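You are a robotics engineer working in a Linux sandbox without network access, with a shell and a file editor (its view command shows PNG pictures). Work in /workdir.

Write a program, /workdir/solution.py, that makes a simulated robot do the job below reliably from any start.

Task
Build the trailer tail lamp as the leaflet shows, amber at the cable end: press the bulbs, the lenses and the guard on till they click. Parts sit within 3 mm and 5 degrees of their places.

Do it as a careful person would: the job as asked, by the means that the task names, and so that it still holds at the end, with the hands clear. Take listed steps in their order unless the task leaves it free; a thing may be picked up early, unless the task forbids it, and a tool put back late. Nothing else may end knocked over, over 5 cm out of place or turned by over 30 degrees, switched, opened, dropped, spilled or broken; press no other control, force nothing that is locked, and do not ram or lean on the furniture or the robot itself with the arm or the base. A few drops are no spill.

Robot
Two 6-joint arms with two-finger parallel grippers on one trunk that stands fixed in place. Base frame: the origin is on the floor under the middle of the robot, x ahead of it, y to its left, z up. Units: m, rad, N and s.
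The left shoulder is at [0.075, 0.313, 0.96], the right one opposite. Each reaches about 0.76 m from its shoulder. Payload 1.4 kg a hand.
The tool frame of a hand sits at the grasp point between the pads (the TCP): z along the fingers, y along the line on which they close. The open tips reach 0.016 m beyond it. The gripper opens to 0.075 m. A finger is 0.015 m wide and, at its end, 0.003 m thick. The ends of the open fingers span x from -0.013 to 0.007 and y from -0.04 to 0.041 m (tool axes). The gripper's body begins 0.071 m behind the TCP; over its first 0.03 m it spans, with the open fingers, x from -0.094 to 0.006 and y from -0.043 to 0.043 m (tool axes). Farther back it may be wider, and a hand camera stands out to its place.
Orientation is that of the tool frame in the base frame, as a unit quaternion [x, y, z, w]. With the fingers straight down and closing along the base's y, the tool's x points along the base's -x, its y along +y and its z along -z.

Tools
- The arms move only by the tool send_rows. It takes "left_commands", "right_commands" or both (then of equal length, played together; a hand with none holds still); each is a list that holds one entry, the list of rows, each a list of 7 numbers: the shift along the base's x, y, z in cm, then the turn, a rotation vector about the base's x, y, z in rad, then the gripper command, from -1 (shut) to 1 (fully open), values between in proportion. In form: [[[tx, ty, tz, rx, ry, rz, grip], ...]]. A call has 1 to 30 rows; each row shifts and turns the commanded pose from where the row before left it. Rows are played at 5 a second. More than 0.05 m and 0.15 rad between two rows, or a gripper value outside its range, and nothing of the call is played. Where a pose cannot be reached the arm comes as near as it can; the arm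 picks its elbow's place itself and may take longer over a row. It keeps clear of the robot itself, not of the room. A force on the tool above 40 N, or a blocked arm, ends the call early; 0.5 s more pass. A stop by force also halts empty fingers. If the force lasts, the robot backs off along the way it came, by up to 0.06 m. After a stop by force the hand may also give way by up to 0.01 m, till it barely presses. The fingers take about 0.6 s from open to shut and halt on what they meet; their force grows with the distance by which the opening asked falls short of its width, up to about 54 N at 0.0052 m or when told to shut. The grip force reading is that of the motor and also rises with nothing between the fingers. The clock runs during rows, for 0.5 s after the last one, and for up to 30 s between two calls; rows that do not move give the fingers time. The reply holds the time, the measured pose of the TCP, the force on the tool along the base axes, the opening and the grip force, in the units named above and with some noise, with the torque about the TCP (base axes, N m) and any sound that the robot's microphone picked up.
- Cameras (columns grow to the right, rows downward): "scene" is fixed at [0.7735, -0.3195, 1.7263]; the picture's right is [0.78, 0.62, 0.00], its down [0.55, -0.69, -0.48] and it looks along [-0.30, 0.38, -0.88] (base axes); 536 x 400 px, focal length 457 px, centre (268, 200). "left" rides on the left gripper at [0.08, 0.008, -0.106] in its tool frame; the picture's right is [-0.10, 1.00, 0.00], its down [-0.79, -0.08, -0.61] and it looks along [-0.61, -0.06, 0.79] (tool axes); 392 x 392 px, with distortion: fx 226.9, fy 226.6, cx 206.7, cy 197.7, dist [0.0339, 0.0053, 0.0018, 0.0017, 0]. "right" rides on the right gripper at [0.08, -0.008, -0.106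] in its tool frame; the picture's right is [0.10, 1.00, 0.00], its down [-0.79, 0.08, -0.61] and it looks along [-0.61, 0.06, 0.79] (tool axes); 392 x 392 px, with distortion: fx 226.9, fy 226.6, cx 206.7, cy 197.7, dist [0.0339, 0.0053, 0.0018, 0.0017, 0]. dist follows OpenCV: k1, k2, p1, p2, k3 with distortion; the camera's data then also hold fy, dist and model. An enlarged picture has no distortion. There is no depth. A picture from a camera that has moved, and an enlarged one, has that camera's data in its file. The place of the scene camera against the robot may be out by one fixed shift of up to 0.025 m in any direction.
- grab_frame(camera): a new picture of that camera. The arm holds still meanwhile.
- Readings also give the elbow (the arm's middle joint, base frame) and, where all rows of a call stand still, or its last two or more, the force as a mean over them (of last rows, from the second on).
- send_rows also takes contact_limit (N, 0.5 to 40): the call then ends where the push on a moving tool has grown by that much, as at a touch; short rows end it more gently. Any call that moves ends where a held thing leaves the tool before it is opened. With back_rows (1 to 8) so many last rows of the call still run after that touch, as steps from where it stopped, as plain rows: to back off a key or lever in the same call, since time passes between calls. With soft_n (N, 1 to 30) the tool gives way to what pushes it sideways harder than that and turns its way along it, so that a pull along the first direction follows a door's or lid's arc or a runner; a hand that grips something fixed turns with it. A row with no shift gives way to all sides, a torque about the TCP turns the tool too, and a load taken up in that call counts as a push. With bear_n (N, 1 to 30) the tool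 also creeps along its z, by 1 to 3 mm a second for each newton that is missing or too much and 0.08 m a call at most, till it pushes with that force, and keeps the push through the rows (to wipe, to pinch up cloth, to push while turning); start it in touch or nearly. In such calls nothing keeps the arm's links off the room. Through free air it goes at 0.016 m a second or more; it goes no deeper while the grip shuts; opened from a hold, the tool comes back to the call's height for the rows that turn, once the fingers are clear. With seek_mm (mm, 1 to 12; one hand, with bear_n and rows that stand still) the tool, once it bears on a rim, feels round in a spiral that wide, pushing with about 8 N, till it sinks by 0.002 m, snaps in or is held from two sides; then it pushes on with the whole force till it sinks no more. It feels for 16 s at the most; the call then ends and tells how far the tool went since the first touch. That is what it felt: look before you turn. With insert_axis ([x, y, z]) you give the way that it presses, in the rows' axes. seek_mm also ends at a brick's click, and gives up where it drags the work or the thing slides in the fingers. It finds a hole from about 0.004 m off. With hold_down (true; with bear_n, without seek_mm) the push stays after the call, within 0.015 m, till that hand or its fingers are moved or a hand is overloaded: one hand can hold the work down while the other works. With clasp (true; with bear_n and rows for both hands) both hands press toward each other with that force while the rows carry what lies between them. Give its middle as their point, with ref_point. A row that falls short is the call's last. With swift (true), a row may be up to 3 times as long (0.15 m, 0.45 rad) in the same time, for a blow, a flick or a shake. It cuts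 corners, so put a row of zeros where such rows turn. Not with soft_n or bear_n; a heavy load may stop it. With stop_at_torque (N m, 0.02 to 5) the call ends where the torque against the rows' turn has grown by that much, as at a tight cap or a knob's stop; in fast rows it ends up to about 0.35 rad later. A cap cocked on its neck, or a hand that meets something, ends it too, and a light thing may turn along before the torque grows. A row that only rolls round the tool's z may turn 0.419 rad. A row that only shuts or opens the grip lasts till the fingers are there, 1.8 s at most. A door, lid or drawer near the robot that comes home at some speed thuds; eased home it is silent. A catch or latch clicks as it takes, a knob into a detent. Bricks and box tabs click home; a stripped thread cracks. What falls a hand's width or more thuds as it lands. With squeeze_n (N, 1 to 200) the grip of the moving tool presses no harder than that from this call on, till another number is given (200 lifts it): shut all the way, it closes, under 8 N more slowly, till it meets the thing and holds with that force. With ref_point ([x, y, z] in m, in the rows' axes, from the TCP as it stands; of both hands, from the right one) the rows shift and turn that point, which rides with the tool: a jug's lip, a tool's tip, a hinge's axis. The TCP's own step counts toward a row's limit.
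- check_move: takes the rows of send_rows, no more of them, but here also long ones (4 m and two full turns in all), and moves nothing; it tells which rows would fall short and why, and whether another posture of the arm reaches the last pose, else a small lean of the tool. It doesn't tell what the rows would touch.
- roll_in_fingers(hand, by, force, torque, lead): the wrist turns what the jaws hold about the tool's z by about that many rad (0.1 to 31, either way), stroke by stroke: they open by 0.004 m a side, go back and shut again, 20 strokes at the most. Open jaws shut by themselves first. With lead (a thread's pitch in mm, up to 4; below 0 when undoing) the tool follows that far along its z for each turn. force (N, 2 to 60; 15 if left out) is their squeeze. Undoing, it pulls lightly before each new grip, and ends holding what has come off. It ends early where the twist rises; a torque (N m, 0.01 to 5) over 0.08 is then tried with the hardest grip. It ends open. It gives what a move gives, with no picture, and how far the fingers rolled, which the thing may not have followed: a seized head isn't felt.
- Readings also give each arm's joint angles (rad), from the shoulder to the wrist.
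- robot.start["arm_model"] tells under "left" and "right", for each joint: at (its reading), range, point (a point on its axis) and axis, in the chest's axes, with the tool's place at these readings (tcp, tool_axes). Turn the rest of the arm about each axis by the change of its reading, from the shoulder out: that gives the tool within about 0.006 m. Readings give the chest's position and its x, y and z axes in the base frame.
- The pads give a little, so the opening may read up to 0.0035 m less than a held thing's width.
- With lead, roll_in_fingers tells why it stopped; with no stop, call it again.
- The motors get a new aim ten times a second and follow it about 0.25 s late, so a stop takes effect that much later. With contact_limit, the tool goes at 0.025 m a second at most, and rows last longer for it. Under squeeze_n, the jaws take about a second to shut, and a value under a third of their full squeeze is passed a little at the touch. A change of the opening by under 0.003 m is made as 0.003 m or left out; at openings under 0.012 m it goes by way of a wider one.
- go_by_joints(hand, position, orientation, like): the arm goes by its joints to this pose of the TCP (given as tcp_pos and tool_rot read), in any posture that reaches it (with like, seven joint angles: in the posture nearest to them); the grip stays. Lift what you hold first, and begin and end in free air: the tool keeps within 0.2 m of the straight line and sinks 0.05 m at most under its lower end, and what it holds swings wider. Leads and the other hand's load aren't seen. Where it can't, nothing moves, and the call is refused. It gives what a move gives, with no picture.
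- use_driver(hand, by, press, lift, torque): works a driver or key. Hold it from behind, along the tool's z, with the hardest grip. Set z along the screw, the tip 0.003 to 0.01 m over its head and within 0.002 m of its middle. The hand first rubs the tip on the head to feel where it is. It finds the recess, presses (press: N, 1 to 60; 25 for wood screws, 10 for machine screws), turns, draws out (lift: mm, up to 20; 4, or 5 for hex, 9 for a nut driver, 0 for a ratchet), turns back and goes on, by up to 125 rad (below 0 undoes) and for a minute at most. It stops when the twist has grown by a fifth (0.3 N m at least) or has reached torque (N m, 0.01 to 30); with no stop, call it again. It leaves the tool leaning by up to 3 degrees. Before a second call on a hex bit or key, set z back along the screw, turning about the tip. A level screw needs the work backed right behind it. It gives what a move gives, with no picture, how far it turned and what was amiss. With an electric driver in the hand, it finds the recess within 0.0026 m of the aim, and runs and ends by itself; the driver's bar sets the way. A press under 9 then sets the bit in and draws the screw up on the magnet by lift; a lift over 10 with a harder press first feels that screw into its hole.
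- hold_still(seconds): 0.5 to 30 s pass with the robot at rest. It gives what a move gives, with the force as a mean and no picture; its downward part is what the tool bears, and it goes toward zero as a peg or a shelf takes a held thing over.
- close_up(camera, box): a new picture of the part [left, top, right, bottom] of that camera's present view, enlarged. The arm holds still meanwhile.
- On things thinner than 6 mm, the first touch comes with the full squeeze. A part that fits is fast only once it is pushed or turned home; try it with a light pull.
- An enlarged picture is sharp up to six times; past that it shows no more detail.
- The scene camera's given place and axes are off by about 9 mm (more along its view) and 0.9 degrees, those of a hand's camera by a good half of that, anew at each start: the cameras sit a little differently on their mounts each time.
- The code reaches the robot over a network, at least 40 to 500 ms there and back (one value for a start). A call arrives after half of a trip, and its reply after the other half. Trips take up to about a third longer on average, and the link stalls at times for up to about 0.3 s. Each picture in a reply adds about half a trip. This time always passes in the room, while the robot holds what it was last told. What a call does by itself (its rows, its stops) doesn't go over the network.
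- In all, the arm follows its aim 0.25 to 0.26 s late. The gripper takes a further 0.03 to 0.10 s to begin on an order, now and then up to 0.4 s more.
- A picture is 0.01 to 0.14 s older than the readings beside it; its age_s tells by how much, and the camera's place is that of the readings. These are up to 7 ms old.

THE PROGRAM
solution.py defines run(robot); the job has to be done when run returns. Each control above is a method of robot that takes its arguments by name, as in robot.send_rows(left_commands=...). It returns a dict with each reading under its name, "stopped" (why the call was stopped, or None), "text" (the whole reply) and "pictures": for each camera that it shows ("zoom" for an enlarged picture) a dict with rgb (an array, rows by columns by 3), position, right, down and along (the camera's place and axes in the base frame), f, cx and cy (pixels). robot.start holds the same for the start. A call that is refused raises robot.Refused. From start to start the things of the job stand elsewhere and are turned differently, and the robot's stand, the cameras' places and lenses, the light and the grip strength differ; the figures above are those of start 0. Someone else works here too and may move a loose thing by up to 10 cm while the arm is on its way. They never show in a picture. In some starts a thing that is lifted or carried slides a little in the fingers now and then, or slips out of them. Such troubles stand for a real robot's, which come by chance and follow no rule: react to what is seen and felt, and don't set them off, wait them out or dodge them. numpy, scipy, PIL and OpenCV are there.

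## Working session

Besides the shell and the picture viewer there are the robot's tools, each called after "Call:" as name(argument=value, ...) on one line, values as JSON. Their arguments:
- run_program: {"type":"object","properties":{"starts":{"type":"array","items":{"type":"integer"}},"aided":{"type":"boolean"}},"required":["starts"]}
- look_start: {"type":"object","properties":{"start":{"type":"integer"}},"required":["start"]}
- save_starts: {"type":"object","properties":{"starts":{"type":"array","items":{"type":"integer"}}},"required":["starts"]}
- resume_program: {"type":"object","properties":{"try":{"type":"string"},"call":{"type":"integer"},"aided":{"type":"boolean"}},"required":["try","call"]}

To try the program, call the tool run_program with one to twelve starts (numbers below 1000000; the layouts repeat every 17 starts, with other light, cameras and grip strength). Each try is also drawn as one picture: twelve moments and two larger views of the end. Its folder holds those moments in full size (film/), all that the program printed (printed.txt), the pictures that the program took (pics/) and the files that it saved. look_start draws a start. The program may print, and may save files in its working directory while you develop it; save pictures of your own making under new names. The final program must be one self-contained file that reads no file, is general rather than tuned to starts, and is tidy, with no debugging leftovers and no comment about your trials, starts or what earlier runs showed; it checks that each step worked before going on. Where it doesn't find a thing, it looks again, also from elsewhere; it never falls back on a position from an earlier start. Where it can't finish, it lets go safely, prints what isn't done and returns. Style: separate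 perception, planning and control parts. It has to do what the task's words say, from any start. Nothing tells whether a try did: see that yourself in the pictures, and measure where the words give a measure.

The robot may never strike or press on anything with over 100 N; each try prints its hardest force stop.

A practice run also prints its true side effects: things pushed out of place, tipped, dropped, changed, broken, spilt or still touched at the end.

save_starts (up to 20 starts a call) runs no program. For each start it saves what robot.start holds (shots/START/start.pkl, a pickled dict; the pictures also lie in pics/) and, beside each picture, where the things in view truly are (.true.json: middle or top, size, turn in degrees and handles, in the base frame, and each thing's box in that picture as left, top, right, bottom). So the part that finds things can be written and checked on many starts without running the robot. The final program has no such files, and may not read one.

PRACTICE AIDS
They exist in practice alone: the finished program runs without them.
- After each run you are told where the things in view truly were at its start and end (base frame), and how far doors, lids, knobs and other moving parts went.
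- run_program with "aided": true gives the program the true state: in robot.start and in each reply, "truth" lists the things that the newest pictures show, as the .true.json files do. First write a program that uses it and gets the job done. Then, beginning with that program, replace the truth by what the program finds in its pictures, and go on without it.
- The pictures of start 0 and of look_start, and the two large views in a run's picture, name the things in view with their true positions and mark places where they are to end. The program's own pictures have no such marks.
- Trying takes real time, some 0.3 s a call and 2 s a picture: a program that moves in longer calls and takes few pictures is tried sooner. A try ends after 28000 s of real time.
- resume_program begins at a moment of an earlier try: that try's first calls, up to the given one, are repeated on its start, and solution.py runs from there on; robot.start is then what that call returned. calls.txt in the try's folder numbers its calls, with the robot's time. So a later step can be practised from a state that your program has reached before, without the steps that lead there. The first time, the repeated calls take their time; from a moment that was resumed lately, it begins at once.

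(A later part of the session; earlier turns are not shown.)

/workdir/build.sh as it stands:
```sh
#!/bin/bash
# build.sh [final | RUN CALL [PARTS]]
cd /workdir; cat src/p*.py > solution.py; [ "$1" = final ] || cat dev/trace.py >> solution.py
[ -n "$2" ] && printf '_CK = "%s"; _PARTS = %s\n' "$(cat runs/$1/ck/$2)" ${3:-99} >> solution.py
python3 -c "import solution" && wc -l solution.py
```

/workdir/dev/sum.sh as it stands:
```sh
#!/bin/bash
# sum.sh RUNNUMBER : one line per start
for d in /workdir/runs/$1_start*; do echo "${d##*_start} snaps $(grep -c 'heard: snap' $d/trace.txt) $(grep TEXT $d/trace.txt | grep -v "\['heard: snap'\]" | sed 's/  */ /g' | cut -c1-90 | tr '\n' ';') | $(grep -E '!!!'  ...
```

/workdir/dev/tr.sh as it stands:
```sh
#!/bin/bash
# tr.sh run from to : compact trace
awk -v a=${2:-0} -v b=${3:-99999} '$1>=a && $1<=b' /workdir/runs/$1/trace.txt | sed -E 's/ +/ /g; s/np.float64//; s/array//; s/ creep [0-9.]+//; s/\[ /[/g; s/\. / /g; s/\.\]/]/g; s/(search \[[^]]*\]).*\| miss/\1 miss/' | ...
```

```bash
cd /workdir && cat runs/043_start66/printed.txt; cat src/p4b_planner.py
```

```text
Setback: the left arm was stopped: stopped in row 10 (left hand): the held thing left the tool; the commanded pose is now the measured one
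Setback: the left arm was stopped: stopped in row 14 (left hand): the held thing left the tool; the commanded pose is now the measured one
left 0


# ======================================================================================================
# Planning, 2: how each part is held, and how it gets to its seat
# ======================================================================================================

@dataclass(frozen=True, eq=False)
class Hold:
    tcp: np.ndarray     # in the part's frame
    width: float        # of the part between the pads
    opening: float      # of the jaws, as they come and go
    cost: float = 0.0


def hold(span, height, tilt, along, depth, cost=0.0, lean=np.eye(3)):
    """The hold in which the part's axis, at this height, lies at (along, 0, depth) in the tool frame."""
    tcp = pose(lean @ hand_rot(0, np.radians(tilt)), UP * height) @ pose(at=(-along, 0, -depth))
    return Hold(tcp, *span, cost + min(0.6, 0.2 * ((tilt - 15) / 30) ** 2))


def tip_middle(tilt):
    """Where across the pads to take a thing, so that a leaning hand's lower corner does not reach far below it."""
    return np.interp(tilt, (-30, 0, 30), (-0.007, -0.002, 0.002))


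def presses(top, lean=np.eye(3)):
    return [hold((0, 0), top, tilt, 0.005 if tilt < 10 else 0.0065, 0.016, 0.015 * tilt, lean) for tilt in (8, 18, 30, 42)]


def around_cap(globe_hold, slack):
    """A hold on a bulb's globe, widened and centred so that the fingers also pass by its cap."""
    cap = np.concatenate([ring(np.interp(z, *np.transpose(Bulb.CAP)[::-1]), z, 16)[:, :3]
                          for z in np.linspace(Bulb.FOOT, Bulb.NECK, 12)])
    x, y, z = apply(inverse(globe_hold.tcp), cap).T
    beside = (z < FINGER[0, 0]) & (x < FINGER_FRONT) & (x > np.interp(-z, -FINGER[:, 0], FINGER[:, 1]))
    low, high = y[beside].min(initial=-Bulb.RADIUS), y[beside].max(initial=Bulb.RADIUS)
    return Hold(globe_hold.tcp @ pose(at=(0, (low + high) / 2, 0)), high - low, high - low + slack,
                globe_hold.cost + min(1.5, 150 * (high - low - 2 * Bulb.RADIUS)))


def bulb_holds():
    """Holds on the globe. The steep ones take a lying bulb at one lean of the hand and stand it up at the other.

    The shallow ones are for a bulb that sits low in a well.
    """
    holds = [hold((0.024, 0.034), 0, tilt, -0.004 if tilt > 0 else 0, 0.011, 0.03 * abs(skew) + 0.4 * (tilt < -20),
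                  rot_x(np.radians(skew)))
             for tilt in (-35, -31, -27, -12, 0, 15, 30, 45, 50, 55, 62) for skew in (-22, -11, 0, 11, 22)]
    shallow = [hold((0.024, 0.034), 0, 0, -0.003, 0.013, 3, rot_y(np.radians(lean)) @ rot_z(azimuth))
               for lean, count in ((0, 1), (20, 6), (35, 10)) for azimuth in circle(count)]
    return [each for each in holds + shallow if around_cap(each, 0).width < 0.028]


def lying_bulb_holds():
    """Holds for a bulb that lies in a tight place: askew or from end to end, at the pads' edge, with little slack."""
    for tilt, along in itertools.product((-30, -20, -10, 5, 25, 45), (-0.008, -0.003, 0.003)):
        sine, cosine = np.sin(np.radians(tilt)), np.cos(np.radians(tilt))
        depth = FINGER[0, 0] - (0.0085 - max((FINGER_FRONT - along) * sine, (FINGER[0, 1] - along) * sine)) / cosine
        for azimuth, (slack, price) in itertools.product(circle(32), ((0.01, 0), (0.006, 0.8))) if depth < 0.0135 else ():
            cost = price + 0.5 * (along != -0.003) + 1.7 * abs(np.sin(azimuth))
            yield around_cap(hold((0, 0), 0, tilt, along, depth, cost, rot_y(Bulb.LEAN) @ rot_z(azimuth)), slack)


ACROSS = rot_z(np.pi / 2)
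TILTS = (-35, -28, -20, -10, 0, 12, 22, 32, 42, 50, 56)
SIDEWAYS = (-150, -135, -120, -90, -65, 65, 90, 120, 135, 150, 180)
# The guard is taken by its middle crossbar, with the fingers midway between its rails; less deep if it lies on a lens.
GUARD_HOLDS = ((-10, -0.0066, 0.0105, 0), (0, -0.006, 0.0095, 0), (10, -0.004, 0.011, 0), (20, -0.0024, 0.012, 0.1),
               (30, -0.001, 0.012, 0.5), (35, 0, 0.0118, 0.6), (40, 0.001, 0.0115, 0.7), (45, 0.0021, 0.0108, 0.8),
               (50, 0.0033, 0.01, 0.9), (54, 0.0039, 0.009, 1), (58, 0.0045, 0.0078, 1.1), (0, -0.004, 0.016, 3))
# A lens that is too far for any hold is drawn nearer by its top; the hand reaches farthest when it lies on its side.
# The finger hooks over the top's far edge. Where it falls short of that, it lies flat on the top, and partly slides.
DRAGS = [Hold(pose(hand_rot(0, np.radians(tilt)) @ rot_z(roll * np.pi / 2), (beyond, 0, Lens.HEIGHT))
              @ pose(at=(0.003, 0.003 * roll, -FINGER[0, 0])), 0, 0, 0.04 * (tilt - 55) + 400 * (0.026 - beyond))
         for tilt, beyond in (*itertools.product((55, 62, 68, 72, 76), (0.026, 0.022)), (84, 0.012), (84, 0)) for roll in (-1, 1)]


@dataclass(frozen=True, eq=False)
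class Method:
    """How a kind of part is fitted. Heights are those of its origin in the housing's frame."""
    seat: float
    release: float      # where it is let go
    entry: float        # where it is lined up, just clear of its seat's rim
    squeeze: float
    holds: list
    spare_holds: list   # only good for laying it down elsewhere
    presses: list       # the shut fingers on its top
    turns: np.ndarray   # about its own axis, that make no difference


METHODS = {
    REFLECTOR: Method(0.018, 0.029, 0.039, 20, [hold((0.046, 0.059), 0.0185, tilt, tip_middle(tilt), 0.01) for tilt in TILTS],
                      [hold((0.046, 0.059), 0.011, tilt, -0.002, 0.01) for tilt in SIDEWAYS], [], circle(72)),
    BULB: Method(Housing.BULB_SEAT, 0.054, 0.065, 15, bulb_holds(), list(lying_bulb_holds()), presses(Bulb.RADIUS), circle(72)),
    LENS: Method(0.022, 0.025, 0.045, 25,
                 [hold((0.056, 0.07), 0.026, tilt, tip_middle(tilt) / 2, 0.007) for tilt in TILTS]
                 + [hold((0.054, 0.07), 0.036, 59, -0.004, 0.008, 1)],
                 [hold((0.056, 0.07), 0.02, tilt, -0.002, 0.007) for tilt in SIDEWAYS], presses(Lens.HEIGHT), circle(72)),
    GUARD: Method(0.018, 0.021, 0.038, 40, [hold((0.006, 0.024), 0.057, *place, lean=ACROSS) for place in GUARD_HOLDS],
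                  [], presses(Guard.HEIGHT, ACROSS), circle(2))}


@dataclass
class Move:
    """A way for one arm to meet a part: the part's pose, turned about its own axis to suit, and the hold."""
    cost: float
    side: str
    part: np.ndarray
    hold: Hold

    @property
    def tcp(self):
        return self.part @ self.hold.tcp


def cheapest(moves):
    return min((move for move in moves if move.cost < np.inf), key=lambda move: move.cost, default=None)


class Planner:
    RELAY = 2.5     # the cost of setting a part down and taking it anew

    def __init__(self, bench, models):
        self.bench, self.models = bench, models
        self.failures = []      # hand poses that did not work

    def relief(self, but=()):
        return Relief(self.bench.bulk(but) + ([] if self.bench.stock(LEAFLET) else self.leaflet_room()))

    def behind_housing(self):
        """The housing's frame, turned so that y runs away from the robot."""
        housing = self.bench.housing.pose
        return housing @ pose(rot_z(0 if housing[:2, 1] @ housing[:2, 3] > 0 else np.pi))

    def leaflet_room(self):
        """The places behind the housing in which the leaflet may stand, for as long as it has not been seen."""
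        places = self.behind_housing() @ pose(at=[(x, y, 0) for x in (-0.2, 0, 0.2) for y in (0.15, 0.25)])
        seen = np.reshape([thing.middle for thing in self.bench.loose], (-1, 3))
        return [LEAFLET.solids[0].placed(m) for m in places if (LEAFLET.solids[0].distance(apply(inverse(m), seen)) > 0.04).all()]

    def penalty(self, side, tcp):
        """What it costs to use an arm that is not calibrated, or hand poses like those that have failed."""
        cost = 0.0 if self.models[side].ready else 3.0
        for failed_side, failed in self.failures:
            distance, angle = gap(tcp, failed)
            cost = cost + (failed_side == side) * (distance < 0.04) * np.maximum(0, 1.2 - 2 * angle)
        return cost

    def options(self, side, relief, method, holds, poses):
        """For each pose of a part (all lying alike) and each hold: the least cost, and the part's pose turned to suit."""
        turns = pose(rot_z(method.turns))
        grips = turns @ np.array([each.tcp for each in holds])[:, None]
        widths = np.array([each.opening for each in holds])
        first = poses[0] @ grips
        lowest = apply(first, finger_points(widths[:, None], (0.016,)))[..., 2].min(-1)
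        h, t = np.nonzero((lowest > BENCH_Z + 0.002) & (first[..., 2, 2] < -0.3) & (np.abs(first[..., 2, 1]) < 0.45))
        table = np.full((len(poses), *grips.shape[:2]), np.inf)
        for row, m in zip(table, poses):
            tcp = m @ grips[h, t]
            row[h, t] = working_cost(relief, self.models[side], tcp, widths[h]) + 2 * np.abs(tcp[:, 2, 1]) + self.penalty(side, tcp)
        return table.min(2), poses[:, None] @ turns[table.argmin(2)]

    def transfers(self, relief, method, poses, seat):
        """For each arm, pose of the part and hold: the cost of taking it and putting it straight on its seat."""
        costs = {}
        for side in SIDES:
            put = self.options(side, relief, method, method.holds, seat[None])[0][0]
            useful = np.nonzero(put < np.inf)[0]
            costs[side] = np.full((len(poses), len(put)), np.inf)
            if len(useful):
                holds = [method.holds[k] for k in useful]
                costs[side][:, useful] = (self.options(side, relief, method, holds, poses)[0]
                                          + put[useful] + [each.cost for each in holds])
        return costs

    def free_spots(self, relief, count=14):
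        """Free places among the things, spread evenly, from the one nearest to the housing on."""
        centre = self.bench.housing.pose[:3, 3]
        points = centre + np.array([*itertools.product(*[np.arange(-0.45, 0.45, 0.02)] * 2, [0.0])])
        points = points[(self.bench.beyond_ground(points) < -0.01) & (relief.headroom(points[:, None], 0.06) > -0.001)]
        away = np.linalg.norm(points - centre, axis=1)
        spots = []
        while len(points) and len(spots) < count:
            spots.append(points[away.argmin()])
            apart = np.linalg.norm(points - spots[-1], axis=1) > 0.08
            points, away = points[apart], away[apart]
        return spots

    def relays(self, relief, part, seat):
        """Ways to lay a part down, as stacks of poses that lie alike, each with the cost of going on to its seat."""
        method, spots = METHODS[part.shape], self.free_spots(relief)
        if part.shape is BULB:
            ways = [BULB.rests[1::2]]
        else:
            ways = [part.shape.rests] + ([part.shape.falls[1][::3]] if part.pose[2, 2] < -0.5 else [])
        for rests in ways if spots and part.shape is not GUARD else []:
            poses = (pose(at=spots)[:, None] @ np.array(rests)).reshape(-1, 4, 4)
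            onward = np.min([costs.min(1) for costs in self.transfers(relief, method, poses, seat).values()], axis=0)
            onward += self.RELAY + 2 * gap(poses, seat)[0]
            if (onward < np.inf).any():
                yield poses[onward < np.inf], onward[onward < np.inf]

    def fetch(self, parts, seat):
        """The part that is easiest to bring to a seat, and the move that takes it; None if there is none."""
        if not parts:
            return None
        method, choices = METHODS[parts[0].shape], []
        reliefs = [self.relief(but=[part]) for part in parts]
        for part, relief in zip(parts, reliefs):
            for side, costs in self.transfers(relief, method, part.pose[None], seat).items():
                choices.append((costs.min(), part, relief, side, method.holds[costs.argmin()]))
        if min(choice[0] for choice in choices) > self.RELAY + 2:
            relays = list(self.relays(self.relief(), parts[0], seat))
            for (part, relief), side in itertools.product(zip(parts, reliefs), SIDES):
                holds = method.holds + method.spare_holds
                take = self.options(side, relief, method, holds, part.pose[None])[0][0] + [each.cost for each in holds]
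                easiest = [k for k in np.argsort(take)[:8] if take[k] < np.inf]
                holds = [holds[k] for k in easiest]
                for poses, onward in relays if holds else []:
                    costs = (self.options(side, relief, method, holds, poses)[0] + onward[:, None]).min(0) + take[easiest]
                    choices.append((costs.min(), part, relief, side, holds[costs.argmin()]))
        cost, part, relief, side, chosen = min(choices, key=lambda choice: choice[0])
        if cost == np.inf:
            return None
        turned_part = self.options(side, relief, method, [chosen], part.pose[None])[1][0, 0]
        return part, Move(cost, side, turned_part, chosen)

    def drag(self, lenses):
        """A far lens, the move that sets shut fingers on it, and the shift that draws it nearer; None if there is none."""
        choices = []
        for lens, side, swerve in itertools.product(lenses, SIDES, (0, -0.5, 0.5)):
            way = (ARM_FOOT[side] - lens.middle) * (1, 1, 0)
            if np.linalg.norm(way) < 0.68 or lens.pose[2, 2] < 0.9:
                continue
            relief, shift = self.relief(but=[lens]), rot_z(swerve) @ unit(way) * 0.06
            if relief.headroom(lens.pose[:3, 3] + np.outer((0.5, 1), shift), Lens.RADIUS + 0.006) > -0.001:
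                for m, each in itertools.product(pose(rot_z(heading(-way) + np.linspace(-0.6, 0.6, 7)), lens.pose[:3, 3]), DRAGS):
                    tcp = shifted(m @ each.tcp, np.outer((0, 0.5, 1), shift))
                    cost = working_cost(relief, self.models[side], tcp, np.zeros(3)).max() + self.penalty(side, tcp[0])
                    choices.append((lens, Move(cost + each.cost + abs(swerve), side, m, each), shift))
        return min((choice for choice in choices if choice[1].cost < np.inf), key=lambda choice: choice[1].cost, default=None)

    def meet(self, part, holds, but=()):
        """The easiest move that meets a part in one of these holds; None if there is none."""
        relief, moves = self.relief(but=[part, *but]), []
        for side in SIDES:
            costs, poses = self.options(side, relief, METHODS[part.shape], holds, part.pose[None])
            moves += [Move(cost + each.cost, side, m, each) for cost, m, each in zip(costs[0], poses[0], holds)]
        return cheapest(moves)

    def take(self, part, but=()):
        return self.meet(part, METHODS[part.shape].holds + METHODS[part.shape].spare_holds, but)

    def remove(self, parts):
        """The first of these parts that can be taken in any hold, and the move that takes it; None if there is none."""
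        return next(((part, move) for part in parts for move in [self.take(part)] if move), None)

    def clear_away(self, parts):
        """A neighbour that keeps the hands from one of the parts, and the move that takes it; None if there is none."""
        return self.remove(other for part in parts if self.take(part) is None
                           for other in self.bench.parts_near(part.middle, 0.1) if other not in parts and self.take(part, but=[other]))

    def put(self, side, part, held, seat):
        """The move that puts a held part on its seat. If need be, the fingers may come to touch what is round it."""
        costs, poses = self.options(side, self.relief(), METHODS[part.shape], [held], shifted(seat, np.outer((0, 0.0035), UP)))
        costs = costs[:, 0] + (0, 1.5)
        return Move(costs.min(), side, pose(poses[costs.argmin(), 0, :3, :3], seat[:3, 3]), held)

    def lay_down(self, side, part, held, seat):
        """The move that lays a held part where it is best taken anew; None if there is none."""
        method, relief, moves = METHODS[part.shape], self.relief(), []
        for poses, onward in self.relays(relief, part, seat):
            costs, turned_poses = self.options(side, relief, method, [held], poses)
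            costs = costs[:, 0] + onward
            moves.append(Move(costs.min(), side, turned_poses[costs.argmin(), 0], held))
        return cheapest(moves)

    def set_aside(self, side, part, held):
        """The move that lets a held part go just over the bench, as nearly at rest as the hold allows; None if there is none."""
        relief, points = self.relief(), part.shape.points
        poses = pose(hand_rot(circle(36)[:, None], np.radians(TILTS)).reshape(-1, 3, 3) @ held.tcp[:3, :3].T)
        lowest = apply(poses, points)[..., 2].min(1)
        drop = np.maximum(0, lowest + 0.003 - finger_ends(poses @ held.tcp, held.opening)[..., 2].min(1))
        lean = np.abs(np.arccos(np.clip(poses[:, 2, 2], -1, 1)) - np.arccos(part.shape.rests[-1][2, 2]))
        moves = []
        for spot in [*self.free_spots(relief), part.pose[:3, 3]]:
            placed = shifted(poses, (*spot[:2], BENCH_Z) + np.outer(drop - lowest, UP))
            costs = working_cost(relief, self.models[side], placed @ held.tcp, np.full(len(poses), held.opening))
            for margin, price in ((0.004, np.inf), (0.012, 4), (0.03, 2), (0.05, 1)):
                costs[relief.headroom(apply(placed, points), margin) < -0.001] += price
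            costs += 10 * lean + 300 * drop + self.penalty(side, placed @ held.tcp)
            costs += 200 * np.maximum(0, self.bench.beyond_ground(apply(placed, points)).max(1) - 0.03)
            moves.append(Move(costs.min(), side, placed[costs.argmin()], held))
        return cheapest(moves)

    def press(self, part):
        """The move that sets shut fingers on a part's top; None if there is none."""
        return self.meet(part, METHODS[part.shape].presses)

    def chances(self, shapes):
        """How likely it is that a missing thing of one of these shapes is at each point of the search grid."""
        bench, chances = self.bench, 0
        for shape in shapes:
            hints, spread = [thing.middle for thing in bench.lost if thing.shape is shape], 0.07
            if not hints and shape in (LEAFLET, GUARD, BLOCK, BULB):
                hints = [apply(self.behind_housing(), (0, {LEAFLET: 0.25, GUARD: 0.11}.get(shape, -0.11), 0))]
                spread = 0.1
            elif not hints:
                hints, spread = [thing.middle for thing in [bench.housing, *bench.stock(shape)]], 0.13
            prior = np.exp(-np.linalg.norm(SEARCH_GRID[:, None] - hints, axis=2).min(1) / spread)
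            chances = chances + prior / prior.sum()
        free = Relief(bench.solids(but=bench.stock(GUARD))).headroom(SEARCH_GRID[:, None], 0.01) > -0.03
        return chances * free * 0.1 ** bench.looks

    def viewpoint(self, points, weights, sides=SIDES, used=()):
        """The arm and the posture that see most of some weighted points, unlike the camera places already used.

        Also the middle of what is looked at. None if there is no such posture.
        """
        near = np.linalg.norm(points[:, None] - points, axis=2) < 0.11
        near = near[(near @ weights).argmax()]
        middle, relief, choices = np.average(points[near], 0, weights[near]), self.relief(), []
        for side in sides:
            model = self.models[side]
            for q in viewpoints(relief, model, middle, np.array([0.26, 0.32, 0.38, 0.45])):
                camera = model.camera(q)
                worth = weights @ clearness(camera, points, [solid.placed(model.foot) for solid in TRUNK[:1]])
                worth *= 0.5 ** sum(np.linalg.norm(camera[:3, 3] - eye) < 0.1 for eye in used)
                choices.append((worth * (1 if model.ready else 0.2), side, q))
        return (*max(choices, key=lambda choice: choice[0])[1:], middle) if choices else None

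    def sighting_postures(self, side, start, count):
        """Postures, as unlike as can be, from which the housing is seen; in the order of a short tour from start."""
        relief, model = self.relief(), self.models[side]
        points = apply(self.bench.housing.pose, [(x, 0, 0.03) for x in (-0.07, 0, 0.07)])
        pool = np.concatenate([viewpoints(relief, model, point, np.array([0.2, 0.24, 0.28])) for point in points])
        chosen = [start]
        for _ in range(min(count, len(pool))):
            apart = np.linalg.norm((pool[:, None] - chosen) * (1.5, 1.2, 1, 1, 1, 0.7), axis=2).min(1)
            chosen.append(pool[apart.argmax()])
        tour = [chosen.pop(0)]
        while chosen:
            tour.append(chosen.pop(np.linalg.norm(np.array(chosen) - tour[-1], axis=1).argmin()))
        return tour[1:]
```

View /workdir/runs/043_start66/film.png

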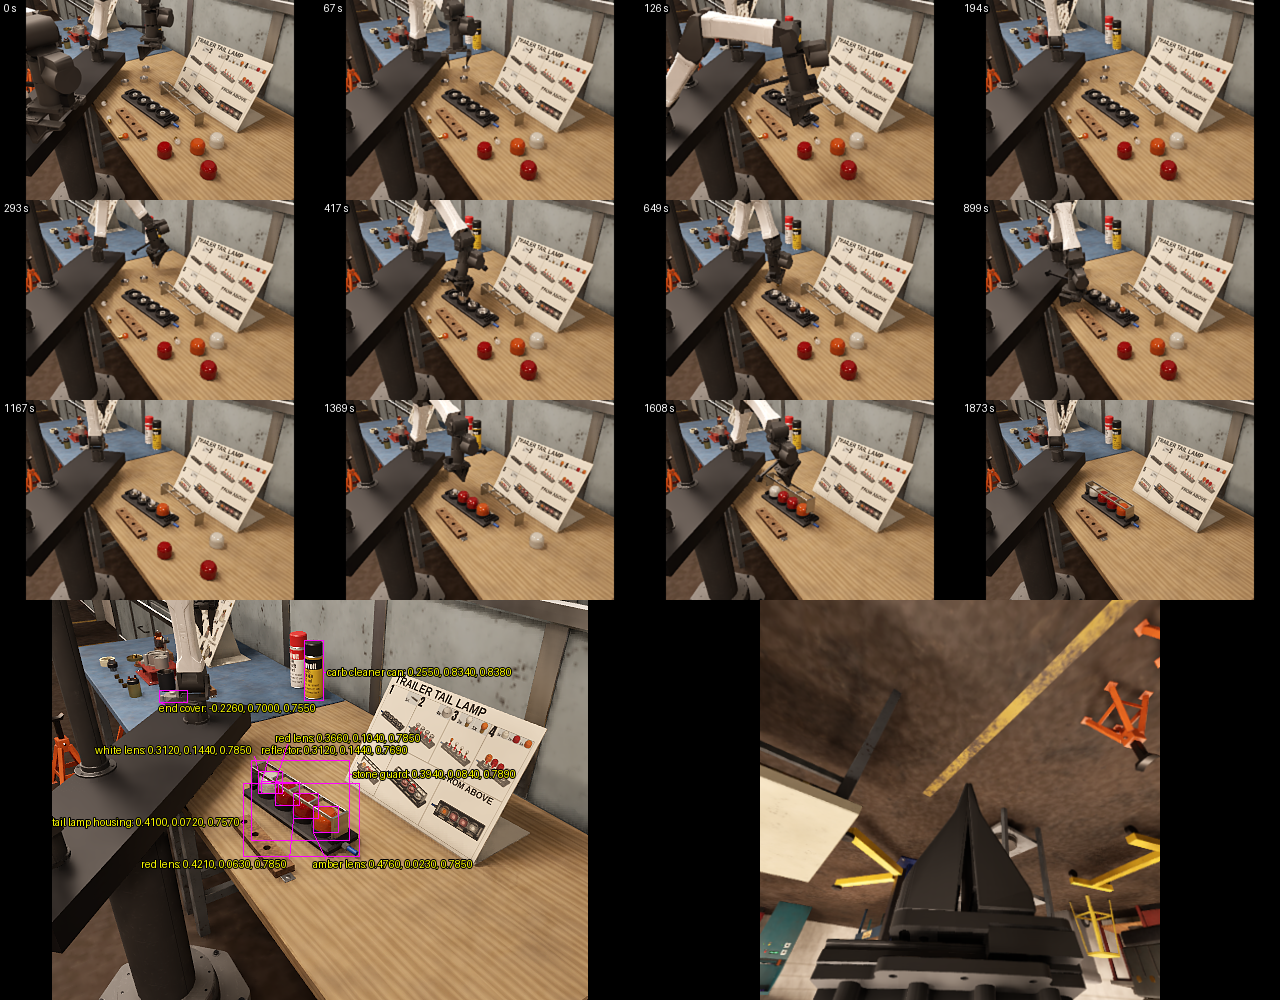

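```bash
cd /workdir && ./build.sh && df -h /workdir | tail -1
```

```text
2507 solution.py
/dev/vda        252G  3.1G   79G   4% /
```

Call:
run_program(starts=[80,81,82,83,84,85,86,87,88,89])

```text
start 80: the program ran to its end; ended at 1473 s after 672 calls; force stops 0; side effects: none; picture: runs/044_start80/film.png
truly, at the start (base frame, m): tail lamp housing middle [0.389, 0.088, 0.757], turned -49.0 degrees; reflector middle [0.276, 0.498, 0.751], turned -124.0 degrees; reflector middle [0.411, 0.342, 0.751], turned -2.0 degrees; reflector middle [0.614, 0.158, 0.751], turned -133.0 degrees; reflector middle [0.343, 0.397, 0.751], turned -5.0 degrees; amber bulb middle [0.334, -0.03, 0.765], turned -45.0 degrees; amber lens middle [0.647, -0.291, 0.763], turned 78.0 degrees; red lens middle [0.774, -0.198, 0.763], turned -46.0 degrees; clear bulb middle [0.432, -0.119, 0.75], turned -73.0 degrees; red lens middle [0.513, -0.156, 0.763], turned -11.0 degrees; clear bulb middle [0.258, 0.091, 0.75], turned 33.0 degrees; white lens middle [0.571, -0.071, 0.763], turned 42.0 degrees; stone guard middle [0.489, 0.143, 0.771], turned -42.0 degrees; leaflet middle [0.611, 0.381, 0.873], turned -45.0 degrees; carb cleaner can middle [0.219, 0.87, 0.838], turned -36.0 degrees
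truly, at the end (base frame, m): tail lamp housing middle [0.39, 0.087, 0.757], turned -49.0 degrees; reflector middle [0.47, -0.003, 0.769], turned -128.0 degrees; amber lens middle [0.335, 0.149, 0.785], turned -155.0 degrees; clear bulb middle [0.47, -0.004, 0.778], turned 145.0 degrees; red lens middle [0.425, 0.047, 0.785], turned 33.0 degrees; red lens middle [0.38, 0.098, 0.785], turned 70.0 degrees; white lens middle [0.47, -0.004, 0.785], turned 122.0 degrees; stone guard middle [0.403, 0.072, 0.789], turned -48.0 degrees; carb cleaner can middle [0.219, 0.87, 0.838], turned -36.0 degrees
Setback: the right arm does not reach that far
The lamp is built.

start 81: the program ran to its end; ended at 4106 s after 1653 calls; force stops 0; side effects: none; picture: runs/044_start81/film.png
truly, at the start (base frame, m): tail lamp housing middle [0.502, -0.166, 0.757], turned -92.0 degrees; reflector middle [0.687, 0.081, 0.751], turned 10.0 degrees; reflector middle [0.508, 0.214, 0.751], turned -64.0 degrees; reflector middle [0.52, 0.074, 0.751], turned -139.0 degrees; reflector middle [0.608, 0.164, 0.751], turned 148.0 degrees; amber bulb middle [0.325, -0.207, 0.75], turned -107.0 degrees; amber lens middle [0.394, -0.53, 0.763], turned 136.0 degrees; clear bulb middle [0.402, -0.035, 0.75], turned 100.0 degrees; red lens middle [0.506, -0.557, 0.763], turned -176.0 degrees; clear bulb middle [0.414, -0.338, 0.75], turned 91.0 degrees; red lens middle [0.493, -0.42, 0.763], turned 110.0 degrees; clear bulb middle [0.365, -0.152, 0.765], turned -90.0 degrees; white lens middle [0.693, -0.443, 0.763], turned 26.0 degrees; stone guard middle [0.624, -0.118, 0.771], turned -95.0 degrees
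truly, at the end (base frame, m): tail lamp housing middle [0.502, -0.166, 0.757], turned -92.0 degrees; reflector middle [0.498, -0.288, 0.769], turned -76.0 degrees; reflector middle [0.5, -0.219, 0.769], turned -88.0 degrees; reflector middle [0.502, -0.151, 0.769], turned 123.0 degrees; amber lens middle [0.505, -0.084, 0.785], turned 175.0 degrees; clear bulb middle [0.501, -0.22, 0.778], turned 173.0 degrees; red lens middle [0.501, -0.22, 0.785], turned 103.0 degrees; clear bulb middle [0.499, -0.287, 0.778], turned -100.0 degrees; red lens middle [0.503, -0.152, 0.785], turned -35.0 degrees; clear bulb middle [0.503, -0.152, 0.778], turned -113.0 degrees; white lens middle [0.499, -0.287, 0.785], turned 134.0 degrees; stone guard middle [0.419, -0.184, 0.771], turned -90.0 degrees
Setback: the guard has been moved
Setback: the right arm was stopped: out of reach
Setback: no guard for this place can be taken
Setback: no guard for this place can be taken
Setback: no guard for this place can be taken
Setback: no guard for this place can be taken
Setback: no guard for this place can be taken
Setback: no guard for this place can be taken
Setback: no guard for this place can be taken
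Setback: no guard for this place can be taken
Setback: no guard for this place can be taken
Setback: no guard for this place can be taken
Not done: guard

start 82: the program ran to its end; ended at 1817 s after 732 calls; force stops 0; side effects: none; picture: runs/044_start82/film.png
truly, at the start (base frame, m): tail lamp housing middle [0.458, 0.097, 0.757], turned -49.0 degrees; reflector middle [0.442, 0.446, 0.751], turned 116.0 degrees; reflector middle [0.31, 0.288, 0.751], turned 82.0 degrees; reflector middle [0.401, 0.355, 0.751], turned -97.0 degrees; reflector middle [0.234, 0.338, 0.751], turned -56.0 degrees; amber bulb middle [0.357, -0.072, 0.75], turned 122.0 degrees; amber lens middle [0.608, -0.167, 0.763], turned -44.0 degrees; clear bulb middle [0.215, 0.127, 0.75], turned -168.0 degrees; red lens middle [0.738, -0.175, 0.763], turned 172.0 degrees; clear bulb middle [0.445, -0.07, 0.765], turned -45.0 degrees; red lens middle [0.634, -0.082, 0.763], turned 50.0 degrees; clear bulb middle [0.285, -0.012, 0.751], turned -113.0 degrees; white lens middle [0.721, 0.03, 0.763], turned -33.0 degrees; stone guard middle [0.556, 0.181, 0.771], turned -44.0 degrees
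truly, at the end (base frame, m): tail lamp housing middle [0.459, 0.096, 0.757], turned -49.0 degrees; reflector middle [0.538, 0.003, 0.769], turned 120.0 degrees; amber lens middle [0.406, 0.158, 0.785], turned -16.0 degrees; clear bulb middle [0.539, 0.003, 0.778], turned 150.0 degrees; red lens middle [0.495, 0.055, 0.785], turned -112.0 degrees; red lens middle [0.45, 0.106, 0.785], turned -27.0 degrees; white lens middle [0.539, 0.003, 0.785], turned 5.0 degrees; stone guard middle [0.472, 0.08, 0.789], turned -49.0 degrees; end cover middle [-0.191, 0.735, 0.755], turned -45.0 degrees; field yoke middle [-0.258, 0.824, 0.774], turned -45.0 degrees; solenoid plunger middle [-0.166, 0.887, 0.77], turned -45.0 degrees
The lamp is built.

start 83: the program ran to its end; ended at 1800 s after 750 calls; force stops 0; side effects: none; picture: runs/044_start83/film.png
truly, at the start (base frame, m): tail lamp housing middle [0.409, 0.072, 0.757], turned 144.0 degrees; reflector middle [0.418, 0.296, 0.751], turned 87.0 degrees; reflector middle [0.211, 0.278, 0.751], turned -11.0 degrees; reflector middle [0.3, 0.337, 0.751], turned -78.0 degrees; amber bulb middle [0.353, -0.143, 0.75], turned -101.0 degrees; amber lens middle [0.644, -0.146, 0.763], turned 127.0 degrees; clear bulb middle [0.184, 0.066, 0.75], turned 146.0 degrees; red lens middle [0.691, -0.25, 0.763], turned -166.0 degrees; clear bulb middle [0.563, -0.12, 0.75], turned 170.0 degrees; red lens middle [0.529, -0.192, 0.763], turned 150.0 degrees; clear bulb middle [0.256, -0.052, 0.75], turned -113.0 degrees; white lens middle [0.712, -0.096, 0.763], turned -54.0 degrees; stone guard middle [0.537, 0.118, 0.771], turned -48.0 degrees; leaflet middle [0.694, 0.199, 0.873], turned -41.0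 degrees
truly, at the end (base frame, m): tail lamp housing middle [0.41, 0.071, 0.757], turned 144.0 degrees; reflector middle [0.312, 0.144, 0.769], turned -118.0 degrees; amber lens middle [0.476, 0.023, 0.785], turned 130.0 degrees; clear bulb middle [0.311, 0.144, 0.778], turned 93.0 degrees; red lens middle [0.366, 0.103, 0.785], turned 140.0 degrees; red lens middle [0.421, 0.063, 0.785], turned 59.0 degrees; white lens middle [0.311, 0.144, 0.785], turned 39.0 degrees; stone guard middle [0.394, 0.083, 0.789], turned 144.0 degrees; end cover middle [-0.226, 0.7, 0.755], turned -45.0 degrees; carb cleaner can middle [0.254, 0.834, 0.838], turned -36.0 degrees; solenoid plunger middle [-0.202, 0.852, 0.77], turned -45.0 degrees
Setback: the reflector is not where it was
Setback: the fingers missed the bulb
The lamp is built.

start 84: the program ran to its end; ended at 858 s after 343 calls; force stops 0; side effects: none; picture: runs/044_start84/film.png
truly, at the start (base frame, m): tail lamp housing middle [0.386, 0.069, 0.757], turned -48.0 degrees; reflector middle [0.196, 0.088, 0.751], turned -40.0 degrees; reflector middle [0.49, 0.25, 0.751], turned -157.0 degrees; reflector middle [0.208, 0.351, 0.751], turned -148.0 degrees; reflector middle [0.269, 0.288, 0.751], turned -35.0 degrees; amber bulb middle [0.302, -0.078, 0.75], turned -117.0 degrees; amber lens middle [0.635, -0.248, 0.763], turned -119.0 degrees; clear bulb middle [0.246, 0.016, 0.75], turned 117.0 degrees; red lens middle [0.738, -0.206, 0.763], turned -2.0 degrees; clear bulb middle [0.497, -0.143, 0.75], turned -138.0 degrees; red lens middle [0.593, -0.086, 0.763], turned 85.0 degrees; clear bulb middle [0.273, -0.038, 0.75], turned -95.0 degrees; white lens middle [0.693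, -0.036, 0.763], turned 77.0 degrees; stone guard middle [0.489, 0.117, 0.771], turned -50.0 degrees; leaflet middle [0.655, 0.314, 0.873], turned -40.0 degrees
truly, at the end (base frame, m): tail lamp housing middle [0.386, 0.069, 0.757], turned -48.0 degrees; reflector middle [0.13, 0.125, 0.751], turned -40.0 degrees; reflector middle [0.375, 0.08, 0.769], turned 102.0 degrees; reflector middle [0.422, 0.03, 0.769], turned 79.0 degrees; reflector middle [0.33, 0.13, 0.769], turned -13.0 degrees; amber bulb middle [0.302, -0.078, 0.75], turned -117.0 degrees; amber lens middle [0.635, -0.248, 0.763], turned -119.0 degrees; clear bulb middle [0.246, 0.016, 0.75], turned 117.0 degrees; red lens middle [0.738, -0.206, 0.763], turned -2.0 degrees; clear bulb middle [0.497, -0.143, 0.75], turned -138.0 degrees; red lens middle [0.593, -0.086, 0.763], turned 85.0 degrees; clear bulb middle [0.273, -0.038, 0.75], turned -95.0 degrees; white lens middle [0.693, -0.036, 0.763], turned 77.0 degrees; stone guard middle [0.489, 0.117, 0.771], turned -50.0 degrees; carb cleaner can middle [0.254, 0.834, 0.838], turned -36.0 degrees; solenoid plunger middle [-0.202, 0.852, 0.77], turned -45.0 degrees
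Setback: the fingers missed the reflector
Setback: the reflector is not where it was
Setback: no reflector for this place can be taken
Setback: the reflector is not where it was
Setback: no reflector for this place can be taken
Setback: the reflector is not where it was
Setback: no reflector for this place can be taken
Setback: the reflector is not where it was
Setback: the reflector is not where it was
Setback: no reflector for this place can be taken
Setback: no reflector for this place can be taken
Setback: no reflector for this place can be taken
Setback: no reflector for this place can be taken
Setback: no reflector for this place can be taken
Setback: no reflector for this place can be taken
Setback: no reflector for this place can be taken
Not done: reflector, amber bulb, clear bulb, clear bulb, clear bulb, amber lens, red lens, red lens, clear lens, guard

start 85: the program ran to its end; ended at 1786 s after 739 calls; force stops 0; side effects: none; picture: runs/044_start85/film.png
truly, at the start (base frame, m): tail lamp housing middle [0.447, 0.146, 0.757], turned -47.0 degrees; reflector middle [0.525, 0.489, 0.751], turned -58.0 degrees; reflector middle [0.284, 0.591, 0.751], turned 8.0 degrees; reflector middle [0.408, 0.361, 0.751], turned 56.0 degrees; reflector middle [0.35, 0.416, 0.751], turned 67.0 degrees; amber bulb middle [0.365, 0.027, 0.75], turned 163.0 degrees; amber lens middle [0.645, -0.171, 0.763], turned -83.0 degrees; clear bulb middle [0.271, 0.19, 0.75], turned -65.0 degrees; red lens middle [0.739, -0.074, 0.763], turned 46.0 degrees; clear bulb middle [0.389, -0.02, 0.75], turned -113.0 degrees; red lens middle [0.65, -0.053, 0.763], turned -137.0 degrees; clear bulb middle [0.303, 0.08, 0.75], turned 131.0 degrees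; white lens middle [0.682, 0.059, 0.763], turned -64.0 degrees; stone guard middle [0.542, 0.213, 0.771], turned 143.0 degrees; leaflet middle [0.747, 0.329, 0.873], turned -31.0 degrees
truly, at the end (base frame, m): tail lamp housing middle [0.447, 0.145, 0.757], turned -47.0 degrees; reflector middle [0.53, 0.057, 0.769], turned -65.0 degrees; amber lens middle [0.391, 0.205, 0.785], turned -109.0 degrees; clear bulb middle [0.531, 0.057, 0.778], turned 135.0 degrees; red lens middle [0.484, 0.106, 0.785], turned 114.0 degrees; red lens middle [0.437, 0.156, 0.785], turned -112.0 degrees; white lens middle [0.531, 0.057, 0.785], turned -107.0 degrees; stone guard middle [0.461, 0.131, 0.789], turned 134.0 degrees
Setback: the right arm does not reach that far
The lamp is built.

start 86: the program ran to its end; ended at 1655 s after 797 calls; force stops 0; side effects: none; picture: runs/044_start86/film.png
truly, at the start (base frame, m): tail lamp housing middle [0.38, -0.26, 0.757], turned -90.0 degrees; reflector middle [0.611, -0.034, 0.751], turned -84.0 degrees; reflector middle [0.495, 0.183, 0.751], turned 17.0 degrees; reflector middle [0.385, 0.023, 0.751], turned -139.0 degrees; reflector middle [0.546, 0.043, 0.751], turned -126.0 degrees; amber bulb middle [0.221, -0.308, 0.75], turned 55.0 degrees; amber lens middle [0.269, -0.526, 0.763], turned 44.0 degrees; clear bulb middle [0.292, -0.164, 0.75], turned -170.0 degrees; red lens middle [0.394, -0.639, 0.763], turned 19.0 degrees; clear bulb middle [0.252, -0.443, 0.75], turned -70.0 degrees; red lens middle [0.405, -0.537, 0.763], turned 84.0 degrees; clear bulb middle [0.199, -0.215, 0.75], turned 89.0 degrees; white lens middle [0.533, -0.516, 0.763], turned -148.0 degrees; stone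 guard middle [0.501, -0.304, 0.771], turned 94.0 degrees; end cover middle [0.385, 0.655, 0.755], turned -90.0 degrees
truly, at the end (base frame, m): tail lamp housing middle [0.381, -0.26, 0.757], turned -90.0 degrees; reflector middle [0.381, -0.382, 0.769], turned -111.0 degrees; amber bulb middle [0.381, -0.178, 0.778], turned 138.0 degrees; amber lens middle [0.381, -0.178, 0.785], turned -89.0 degrees; clear bulb middle [0.381, -0.382, 0.778], turned -138.0 degrees; red lens middle [0.381, -0.246, 0.785], turned -118.0 degrees; clear bulb middle [0.381, -0.246, 0.778], turned 93.0 degrees; red lens middle [0.381, -0.314, 0.785], turned 139.0 degrees; clear bulb middle [0.381, -0.314, 0.778], turned 133.0 degrees; white lens middle [0.381, -0.382, 0.785], turned -98.0 degrees; stone guard middle [0.381, -0.28, 0.789], turned 90.0 degrees
Setback: the bulb did not go into its seat
Setback: the guard has been moved
The lamp is built.

start 87: the program ran to its end; ended at 1699 s after 760 calls; force stops 0; side effects: none; picture: runs/044_start87/film.png
truly, at the start (base frame, m): tail lamp housing middle [0.462, 0.031, 0.757], turned -39.0 degrees; reflector middle [0.498, 0.253, 0.751], turned -170.0 degrees; reflector middle [0.27, 0.227, 0.751], turned 33.0 degrees; reflector middle [0.403, 0.344, 0.751], turned 153.0 degrees; reflector middle [0.205, 0.407, 0.751], turned 121.0 degrees; amber bulb middle [0.346, -0.14, 0.75], turned -71.0 degrees; amber lens middle [0.665, -0.339, 0.763], turned 102.0 degrees; clear bulb middle [0.244, -0.031, 0.75], turned -76.0 degrees; red lens middle [0.792, -0.136, 0.763], turned 136.0 degrees; clear bulb middle [0.512, -0.184, 0.75], turned 163.0 degrees; red lens middle [0.64, -0.14, 0.763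], turned -73.0 degrees; clear bulb middle [0.405, -0.033, 0.75], turned 37.0 degrees; white lens middle [0.701, 0.052, 0.763], turned -4.0 degrees; stone guard middle [0.545, 0.098, 0.771], turned -45.0 degrees
truly, at the end (base frame, m): tail lamp housing middle [0.462, 0.031, 0.757], turned -39.0 degrees; reflector middle [0.556, -0.046, 0.769], turned -117.0 degrees; amber lens middle [0.399, 0.082, 0.785], turned 89.0 degrees; red lens middle [0.504, -0.004, 0.785], turned -146.0 degrees; red lens middle [0.452, 0.039, 0.785], turned 36.0 degrees; clear bulb middle [0.557, -0.047, 0.778], turned 129.0 degrees; white lens middle [0.557, -0.047, 0.785], turned 46.0 degrees; stone guard middle [0.478, 0.018, 0.789], turned -39.0 degrees; solenoid plunger middle [-0.166, 0.817, 0.77], turned -45.0 degrees; carb cleaner can middle [0.29, 0.799, 0.838], turned -36.0 degrees; brake cleaner can middle [0.21, 0.896, 0.838], turned -50.0 degrees
Setback: the lens did not go into its seat
The lamp is built.

start 88: the program ran to its end; ended at 1759 s after 733 calls; force stops 0; side effects: none; picture: runs/044_start88/film.png
truly, at the start (base frame, m): tail lamp housing middle [0.437, -0.334, 0.757], turned -89.0 degrees; reflector middle [0.422, -0.063, 0.751], turned 160.0 degrees; reflector middle [0.636, -0.255, 0.751], turned 92.0 degrees; reflector middle [0.638, -0.048, 0.751], turned -80.0 degrees; reflector middle [0.59, -0.138, 0.751], turned 6.0 degrees; amber bulb middle [0.275, -0.327, 0.75], turned -18.0 degrees; amber lens middle [0.306, -0.578, 0.763], turned -20.0 degrees; clear bulb middle [0.3, -0.134, 0.75], turned 143.0 degrees; red lens middle [0.619, -0.704, 0.763], turned 175.0 degrees; clear bulb middle [0.345, -0.517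, 0.75], turned -44.0 degrees; red lens middle [0.466, -0.602, 0.763], turned -74.0 degrees; clear bulb middle [0.261, -0.264, 0.75], turned 89.0 degrees; white lens middle [0.606, -0.597, 0.763], turned 7.0 degrees; stone guard middle [0.54, -0.386, 0.771], turned -88.0 degrees
truly, at the end (base frame, m): tail lamp housing middle [0.437, -0.334, 0.757], turned -89.0 degrees; reflector middle [0.439, -0.456, 0.769], turned 3.0 degrees; reflector middle [0.436, -0.32, 0.769], turned -46.0 degrees; amber bulb middle [0.436, -0.252, 0.778], turned 100.0 degrees; amber lens middle [0.436, -0.252, 0.785], turned 22.0 degrees; red lens middle [0.438, -0.388, 0.785], turned -108.0 degrees; red lens middle [0.437, -0.32, 0.785], turned 130.0 degrees; clear bulb middle [0.439, -0.456, 0.778], turned 144.0 degrees; white lens middle [0.439, -0.456, 0.785], turned 70.0 degrees; stone guard middle [0.437, -0.354, 0.789], turned -89.0 degrees
Setback: the guard has been moved
The lamp is built.

start 89: the program ran to its end; ended at 1985 s after 774 calls; force stops 0; side effects: none; picture: runs/044_start89/film.png
truly, at the start (base frame, m): tail lamp housing middle [0.384, -0.282, 0.757], turned -84.0 degrees; reflector middle [0.501, 0.16, 0.751], turned -48.0 degrees; reflector middle [0.374, -0.057, 0.751], turned 100.0 degrees; reflector middle [0.473, 0.04, 0.751], turned -111.0 degrees; reflector middle [0.556, 0.077, 0.751], turned 80.0 degrees; amber bulb middle [0.205, -0.314, 0.75], turned 155.0 degrees; amber lens middle [0.318, -0.56, 0.763], turned 180.0 degrees; clear bulb middle [0.237, -0.07, 0.75], turned 108.0 degrees; red lens middle [0.486, -0.565, 0.763], turned 94.0 degrees; clear bulb middle [0.238, -0.43, 0.75], turned -65.0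 degrees; red lens middle [0.524, -0.399, 0.763], turned -71.0 degrees; clear bulb middle [0.206, -0.263, 0.75], turned 114.0 degrees; white lens middle [0.621, -0.473, 0.763], turned 154.0 degrees; stone guard middle [0.516, -0.194, 0.771], turned -80.0 degrees
truly, at the end (base frame, m): tail lamp housing middle [0.384, -0.282, 0.757], turned -84.0 degrees; reflector middle [0.396, -0.404, 0.769], turned -174.0 degrees; reflector middle [0.376, -0.201, 0.769], turned -19.0 degrees; reflector middle [0.382, -0.269, 0.769], turned 156.0 degrees; reflector middle [0.39, -0.336, 0.769], turned -28.0 degrees; amber bulb middle [0.376, -0.201, 0.778], turned 108.0 degrees; amber lens middle [0.376, -0.201, 0.785], turned 78.0 degrees; red lens middle [0.39, -0.336, 0.785], turned 149.0 degrees; clear bulb middle [0.39, -0.336, 0.778], turned 112.0 degrees; red lens middle [0.383, -0.268, 0.785], turned -40.0 degrees; clear bulb middle [0.397, -0.404, 0.778], turned -118.0 degrees; white lens middle [0.397, -0.404, 0.785], turned 87.0 degrees; stone guard middle [0.386, -0.302, 0.789], turned -84.0 degrees
Setback: the guard has been moved
Setback: the guard has been moved
Setback: the guard has been moved
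Setback: the guard has been moved
The lamp is built.
```

```bash
cd /workdir; dev/sum.sh 044; grep -n "FIT guard" runs/044_start81/trace.txt; a=$(grep "FIT guard" runs/044_start81/trace.txt | head -1 | awk '{print $1}'); W=200 dev/tr.sh 044_start81 $a $((a+130))
```

```text
80 snaps 9  |  525 right arm does not reach that far;
81 snaps 8  729 TEXT ["right hand out of reach, approached as far as the arm can: row 1 (row 1: the a; |  205 LOST guard ; 682 TAKE BACK; 695 LOST guard ; 723 guard has been moved; 729 right arm was stopped: out of reach; 827 SETBACK no guard for this place can; 917 SETBACK no guard for this place can;1010 SETBACK no guard for this place can;1106 SETBACK no guard for this place can;1196 SETBACK no guard for this place can;1287 SETBACK no guard for this place can;1379 SETBACK no guard for this place can;1467 SETBACK no guard for this place can;1558 SETBACK no guard for this place can;1652 SETBACK no guard for this place can;
82 snaps 9  |  385 TAKE BACK;
83 snaps 9  |  140 LOST reflector ; 140 reflector is not where it was; 326 fingers missed the bulb;
84 snaps 0  |  169 fingers missed the reflector; 176 LOST reflector ; 176 reflector is not where it was; 213 LOST reflector ; 213 SETBACK no reflector for this place; 237 LOST reflector ; 237 reflector is not where it was; 249 LOST reflector ; 249 SETBACK no reflector for this place; 259 LOST reflector ; 259 reflector is not where it was; 270 LOST reflector ; 270 SETBACK no reflector for this place; 279 LOST reflector ; 279 reflector is not where it was; 289 LOST reflector ; 289 reflector is not where it was; 299 LOST reflector ; 299 SETBACK no reflector for this place; 304 LOST reflector ; 304 SETBACK no reflector for this place; 309 LOST reflector ; 309 SETBACK no reflector for this place; 314 LOST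 reflector ; 314 SETBACK no reflector for this place; 331 LOST reflector ; 331 SETBACK no reflector for this place; 336 LOST reflector ; 336 SETBACK no reflector for this place; 341 LOST reflector ; 341 SETBACK no reflector for this place;
85 snaps 9  |  606 right arm does not reach that far;
86 snaps 9  |  480 bulb did not go into its seat; 610 LOST guard ; 610 guard has been moved;
87 snaps 9  |  400 LOST guard ; 530 lens did not go into its seat;
88 snaps 9  |  171 LOST guard ; 171 guard has been moved; 358 LOST guard ;
89 snaps 9  |  301 LOST guard ; 301 guard has been moved; 315 LOST guard ; 315 guard has been moved; 329 LOST guard ; 329 guard has been moved; 343 LOST guard ; 343 guard has been moved; 357 LOST guard ;
476: 615 === FIT guard  0.0 t=1423
 615 === FIT guard 0.0 t=1423
 615 FETCH right cost 0.8 tilt 40 az -4 at [648 -90 740] w 6
 617 scene guard 0.78 [0 0.2 -0.5]
 622 fit guard sup 0.68 q 0.76 [-2.3 -1.9 3.4] [-2 -5 -4]
 628 miss 1.8/5.1 0.8/-1.1 |
 628 fit guard sup 0.84 q 0.85 [1.2 1.3 1.8] [-1 -4 3]
 634 miss 1.1/-0.3 0.7/-0.2 |
 634 fit guard sup 0.83 q 0.85 [-0.2 0.4 1.5] [-1 -3 -0]
 637 miss v 1.2/0.7 1.2/0.7
 637 shut 5.5
 642 fit guard sup 0.46 q 0.65 [-1.8 0.2 -0 ] [12 5 16]
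 642 fit guard sup 0.84 q 0.82 [-20.3 1.7 0.1] [27 215 -11]
 642 in hand [0 0 0 0 0 0]
 642 PUT right cost 0.0 tilt 52 az 0 at [525 -160 761] w 6
 644 fit housing sup 0.76 q 0.13 [0.7 1.6 1.1] [2 14 5]
 648 fit guard sup 0.77 q 0.78 [0.8 0.1 -0.1] [-4 -2 -3]
 648 fit guard sup 0.78 q 0.80 [1.3 0.1 -0.1] [-4 -2 -6]
 648 in hand [0 0 0 0 0 0]
 653 miss 1.1/2.1 |
 653 fit guard sup 0.79 q 0.81 [0.6 0.1 -0.1] [-5 -1 -4]
 653 fit guard sup 0.79 q 0.81 [1 0.1 -0.1] [-5 -1 -6]
 653 in hand [0 0 0 0 0 0]
 660 miss v 2.3/2.6 2.7/2.3 4.0/2.5 4.0/2.5
 660 fit guard sup 0.65 q 0.74 [0.6 0.1 -0.5] [-13 18 2]
 660 fit guard sup 0.66 q 0.77 [-0.2 0.1 -0.8] [-14 30 -5]
 660 in hand [0 0 0 0 0 0]
 663 miss 4.0/2.5 2.9/3.0 2.9/3.0
 663 PRESS right cost 0.3 tilt 18 az 0 at [526 -159 758] w 0
 665 fit housing sup 0.84 q 0.69 [0.5 0 -0.6] [-2 8 -3]
 666 shut 0.0
 671 miss 1.1/5.4 0.7/0.2 |
 671 push -4.0,-1.1,-12.5(0,1,1) -3.9,-1.3,-12.7(-2,-1,-1)
 672 PRESS right cost 0.3 tilt 18 az -1 at [526 -159 758] w 0
 674 fit housing sup 0.86 q 0.74 [0.2 -0.1 -0.8] [-0 7 0]
 675 shut 0.0
 681 miss 4.0/16.1 0.5/-0.1 |
 681 push -3.9,-0.9,-10.4(-0,1,2) -3.7,-0.5,-16.0(-0,1,2) -5.9,-1.9,-16.5(-3,-1,-2)
 682 !!! TAKE BACK
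 682 FETCH right cost 0.0 tilt 9 az -1 at [527 -159 761] w 6
 684 scene guard 0.42 [-0.9 13.6 -11 ]
 695 !!! LOST guard [526.7 -158.6 761 ]
 695 search [527 -159 818] miss ['guard'] cpu 5
 701 search [469 -358 760] miss ['guard'] cpu 1
 707 search [712 -242 760] miss ['guard'] cpu 3
 715 search [540 78 760] miss ['guard'] cpu 4
 723 search [296 -120 760] miss ['guard'] cpu 4
 723 !!! SETBACK the guard has been moved
 728 search [752 -83 760] miss ['guard'] cpu 2
 729 TEXT ["right hand out of reach, approached as far as the arm can: row 1 (row 1: the arm can't take that pose from this posture; short by 0.01 m and 0.017 rad)"]
 729 !!! SETBACK the right arm was stopped: out of reach
 734 search [389 -509 760] miss ['guard'] cpu 4
 741 search [544 208 760] miss ['guard'] cpu 3
```

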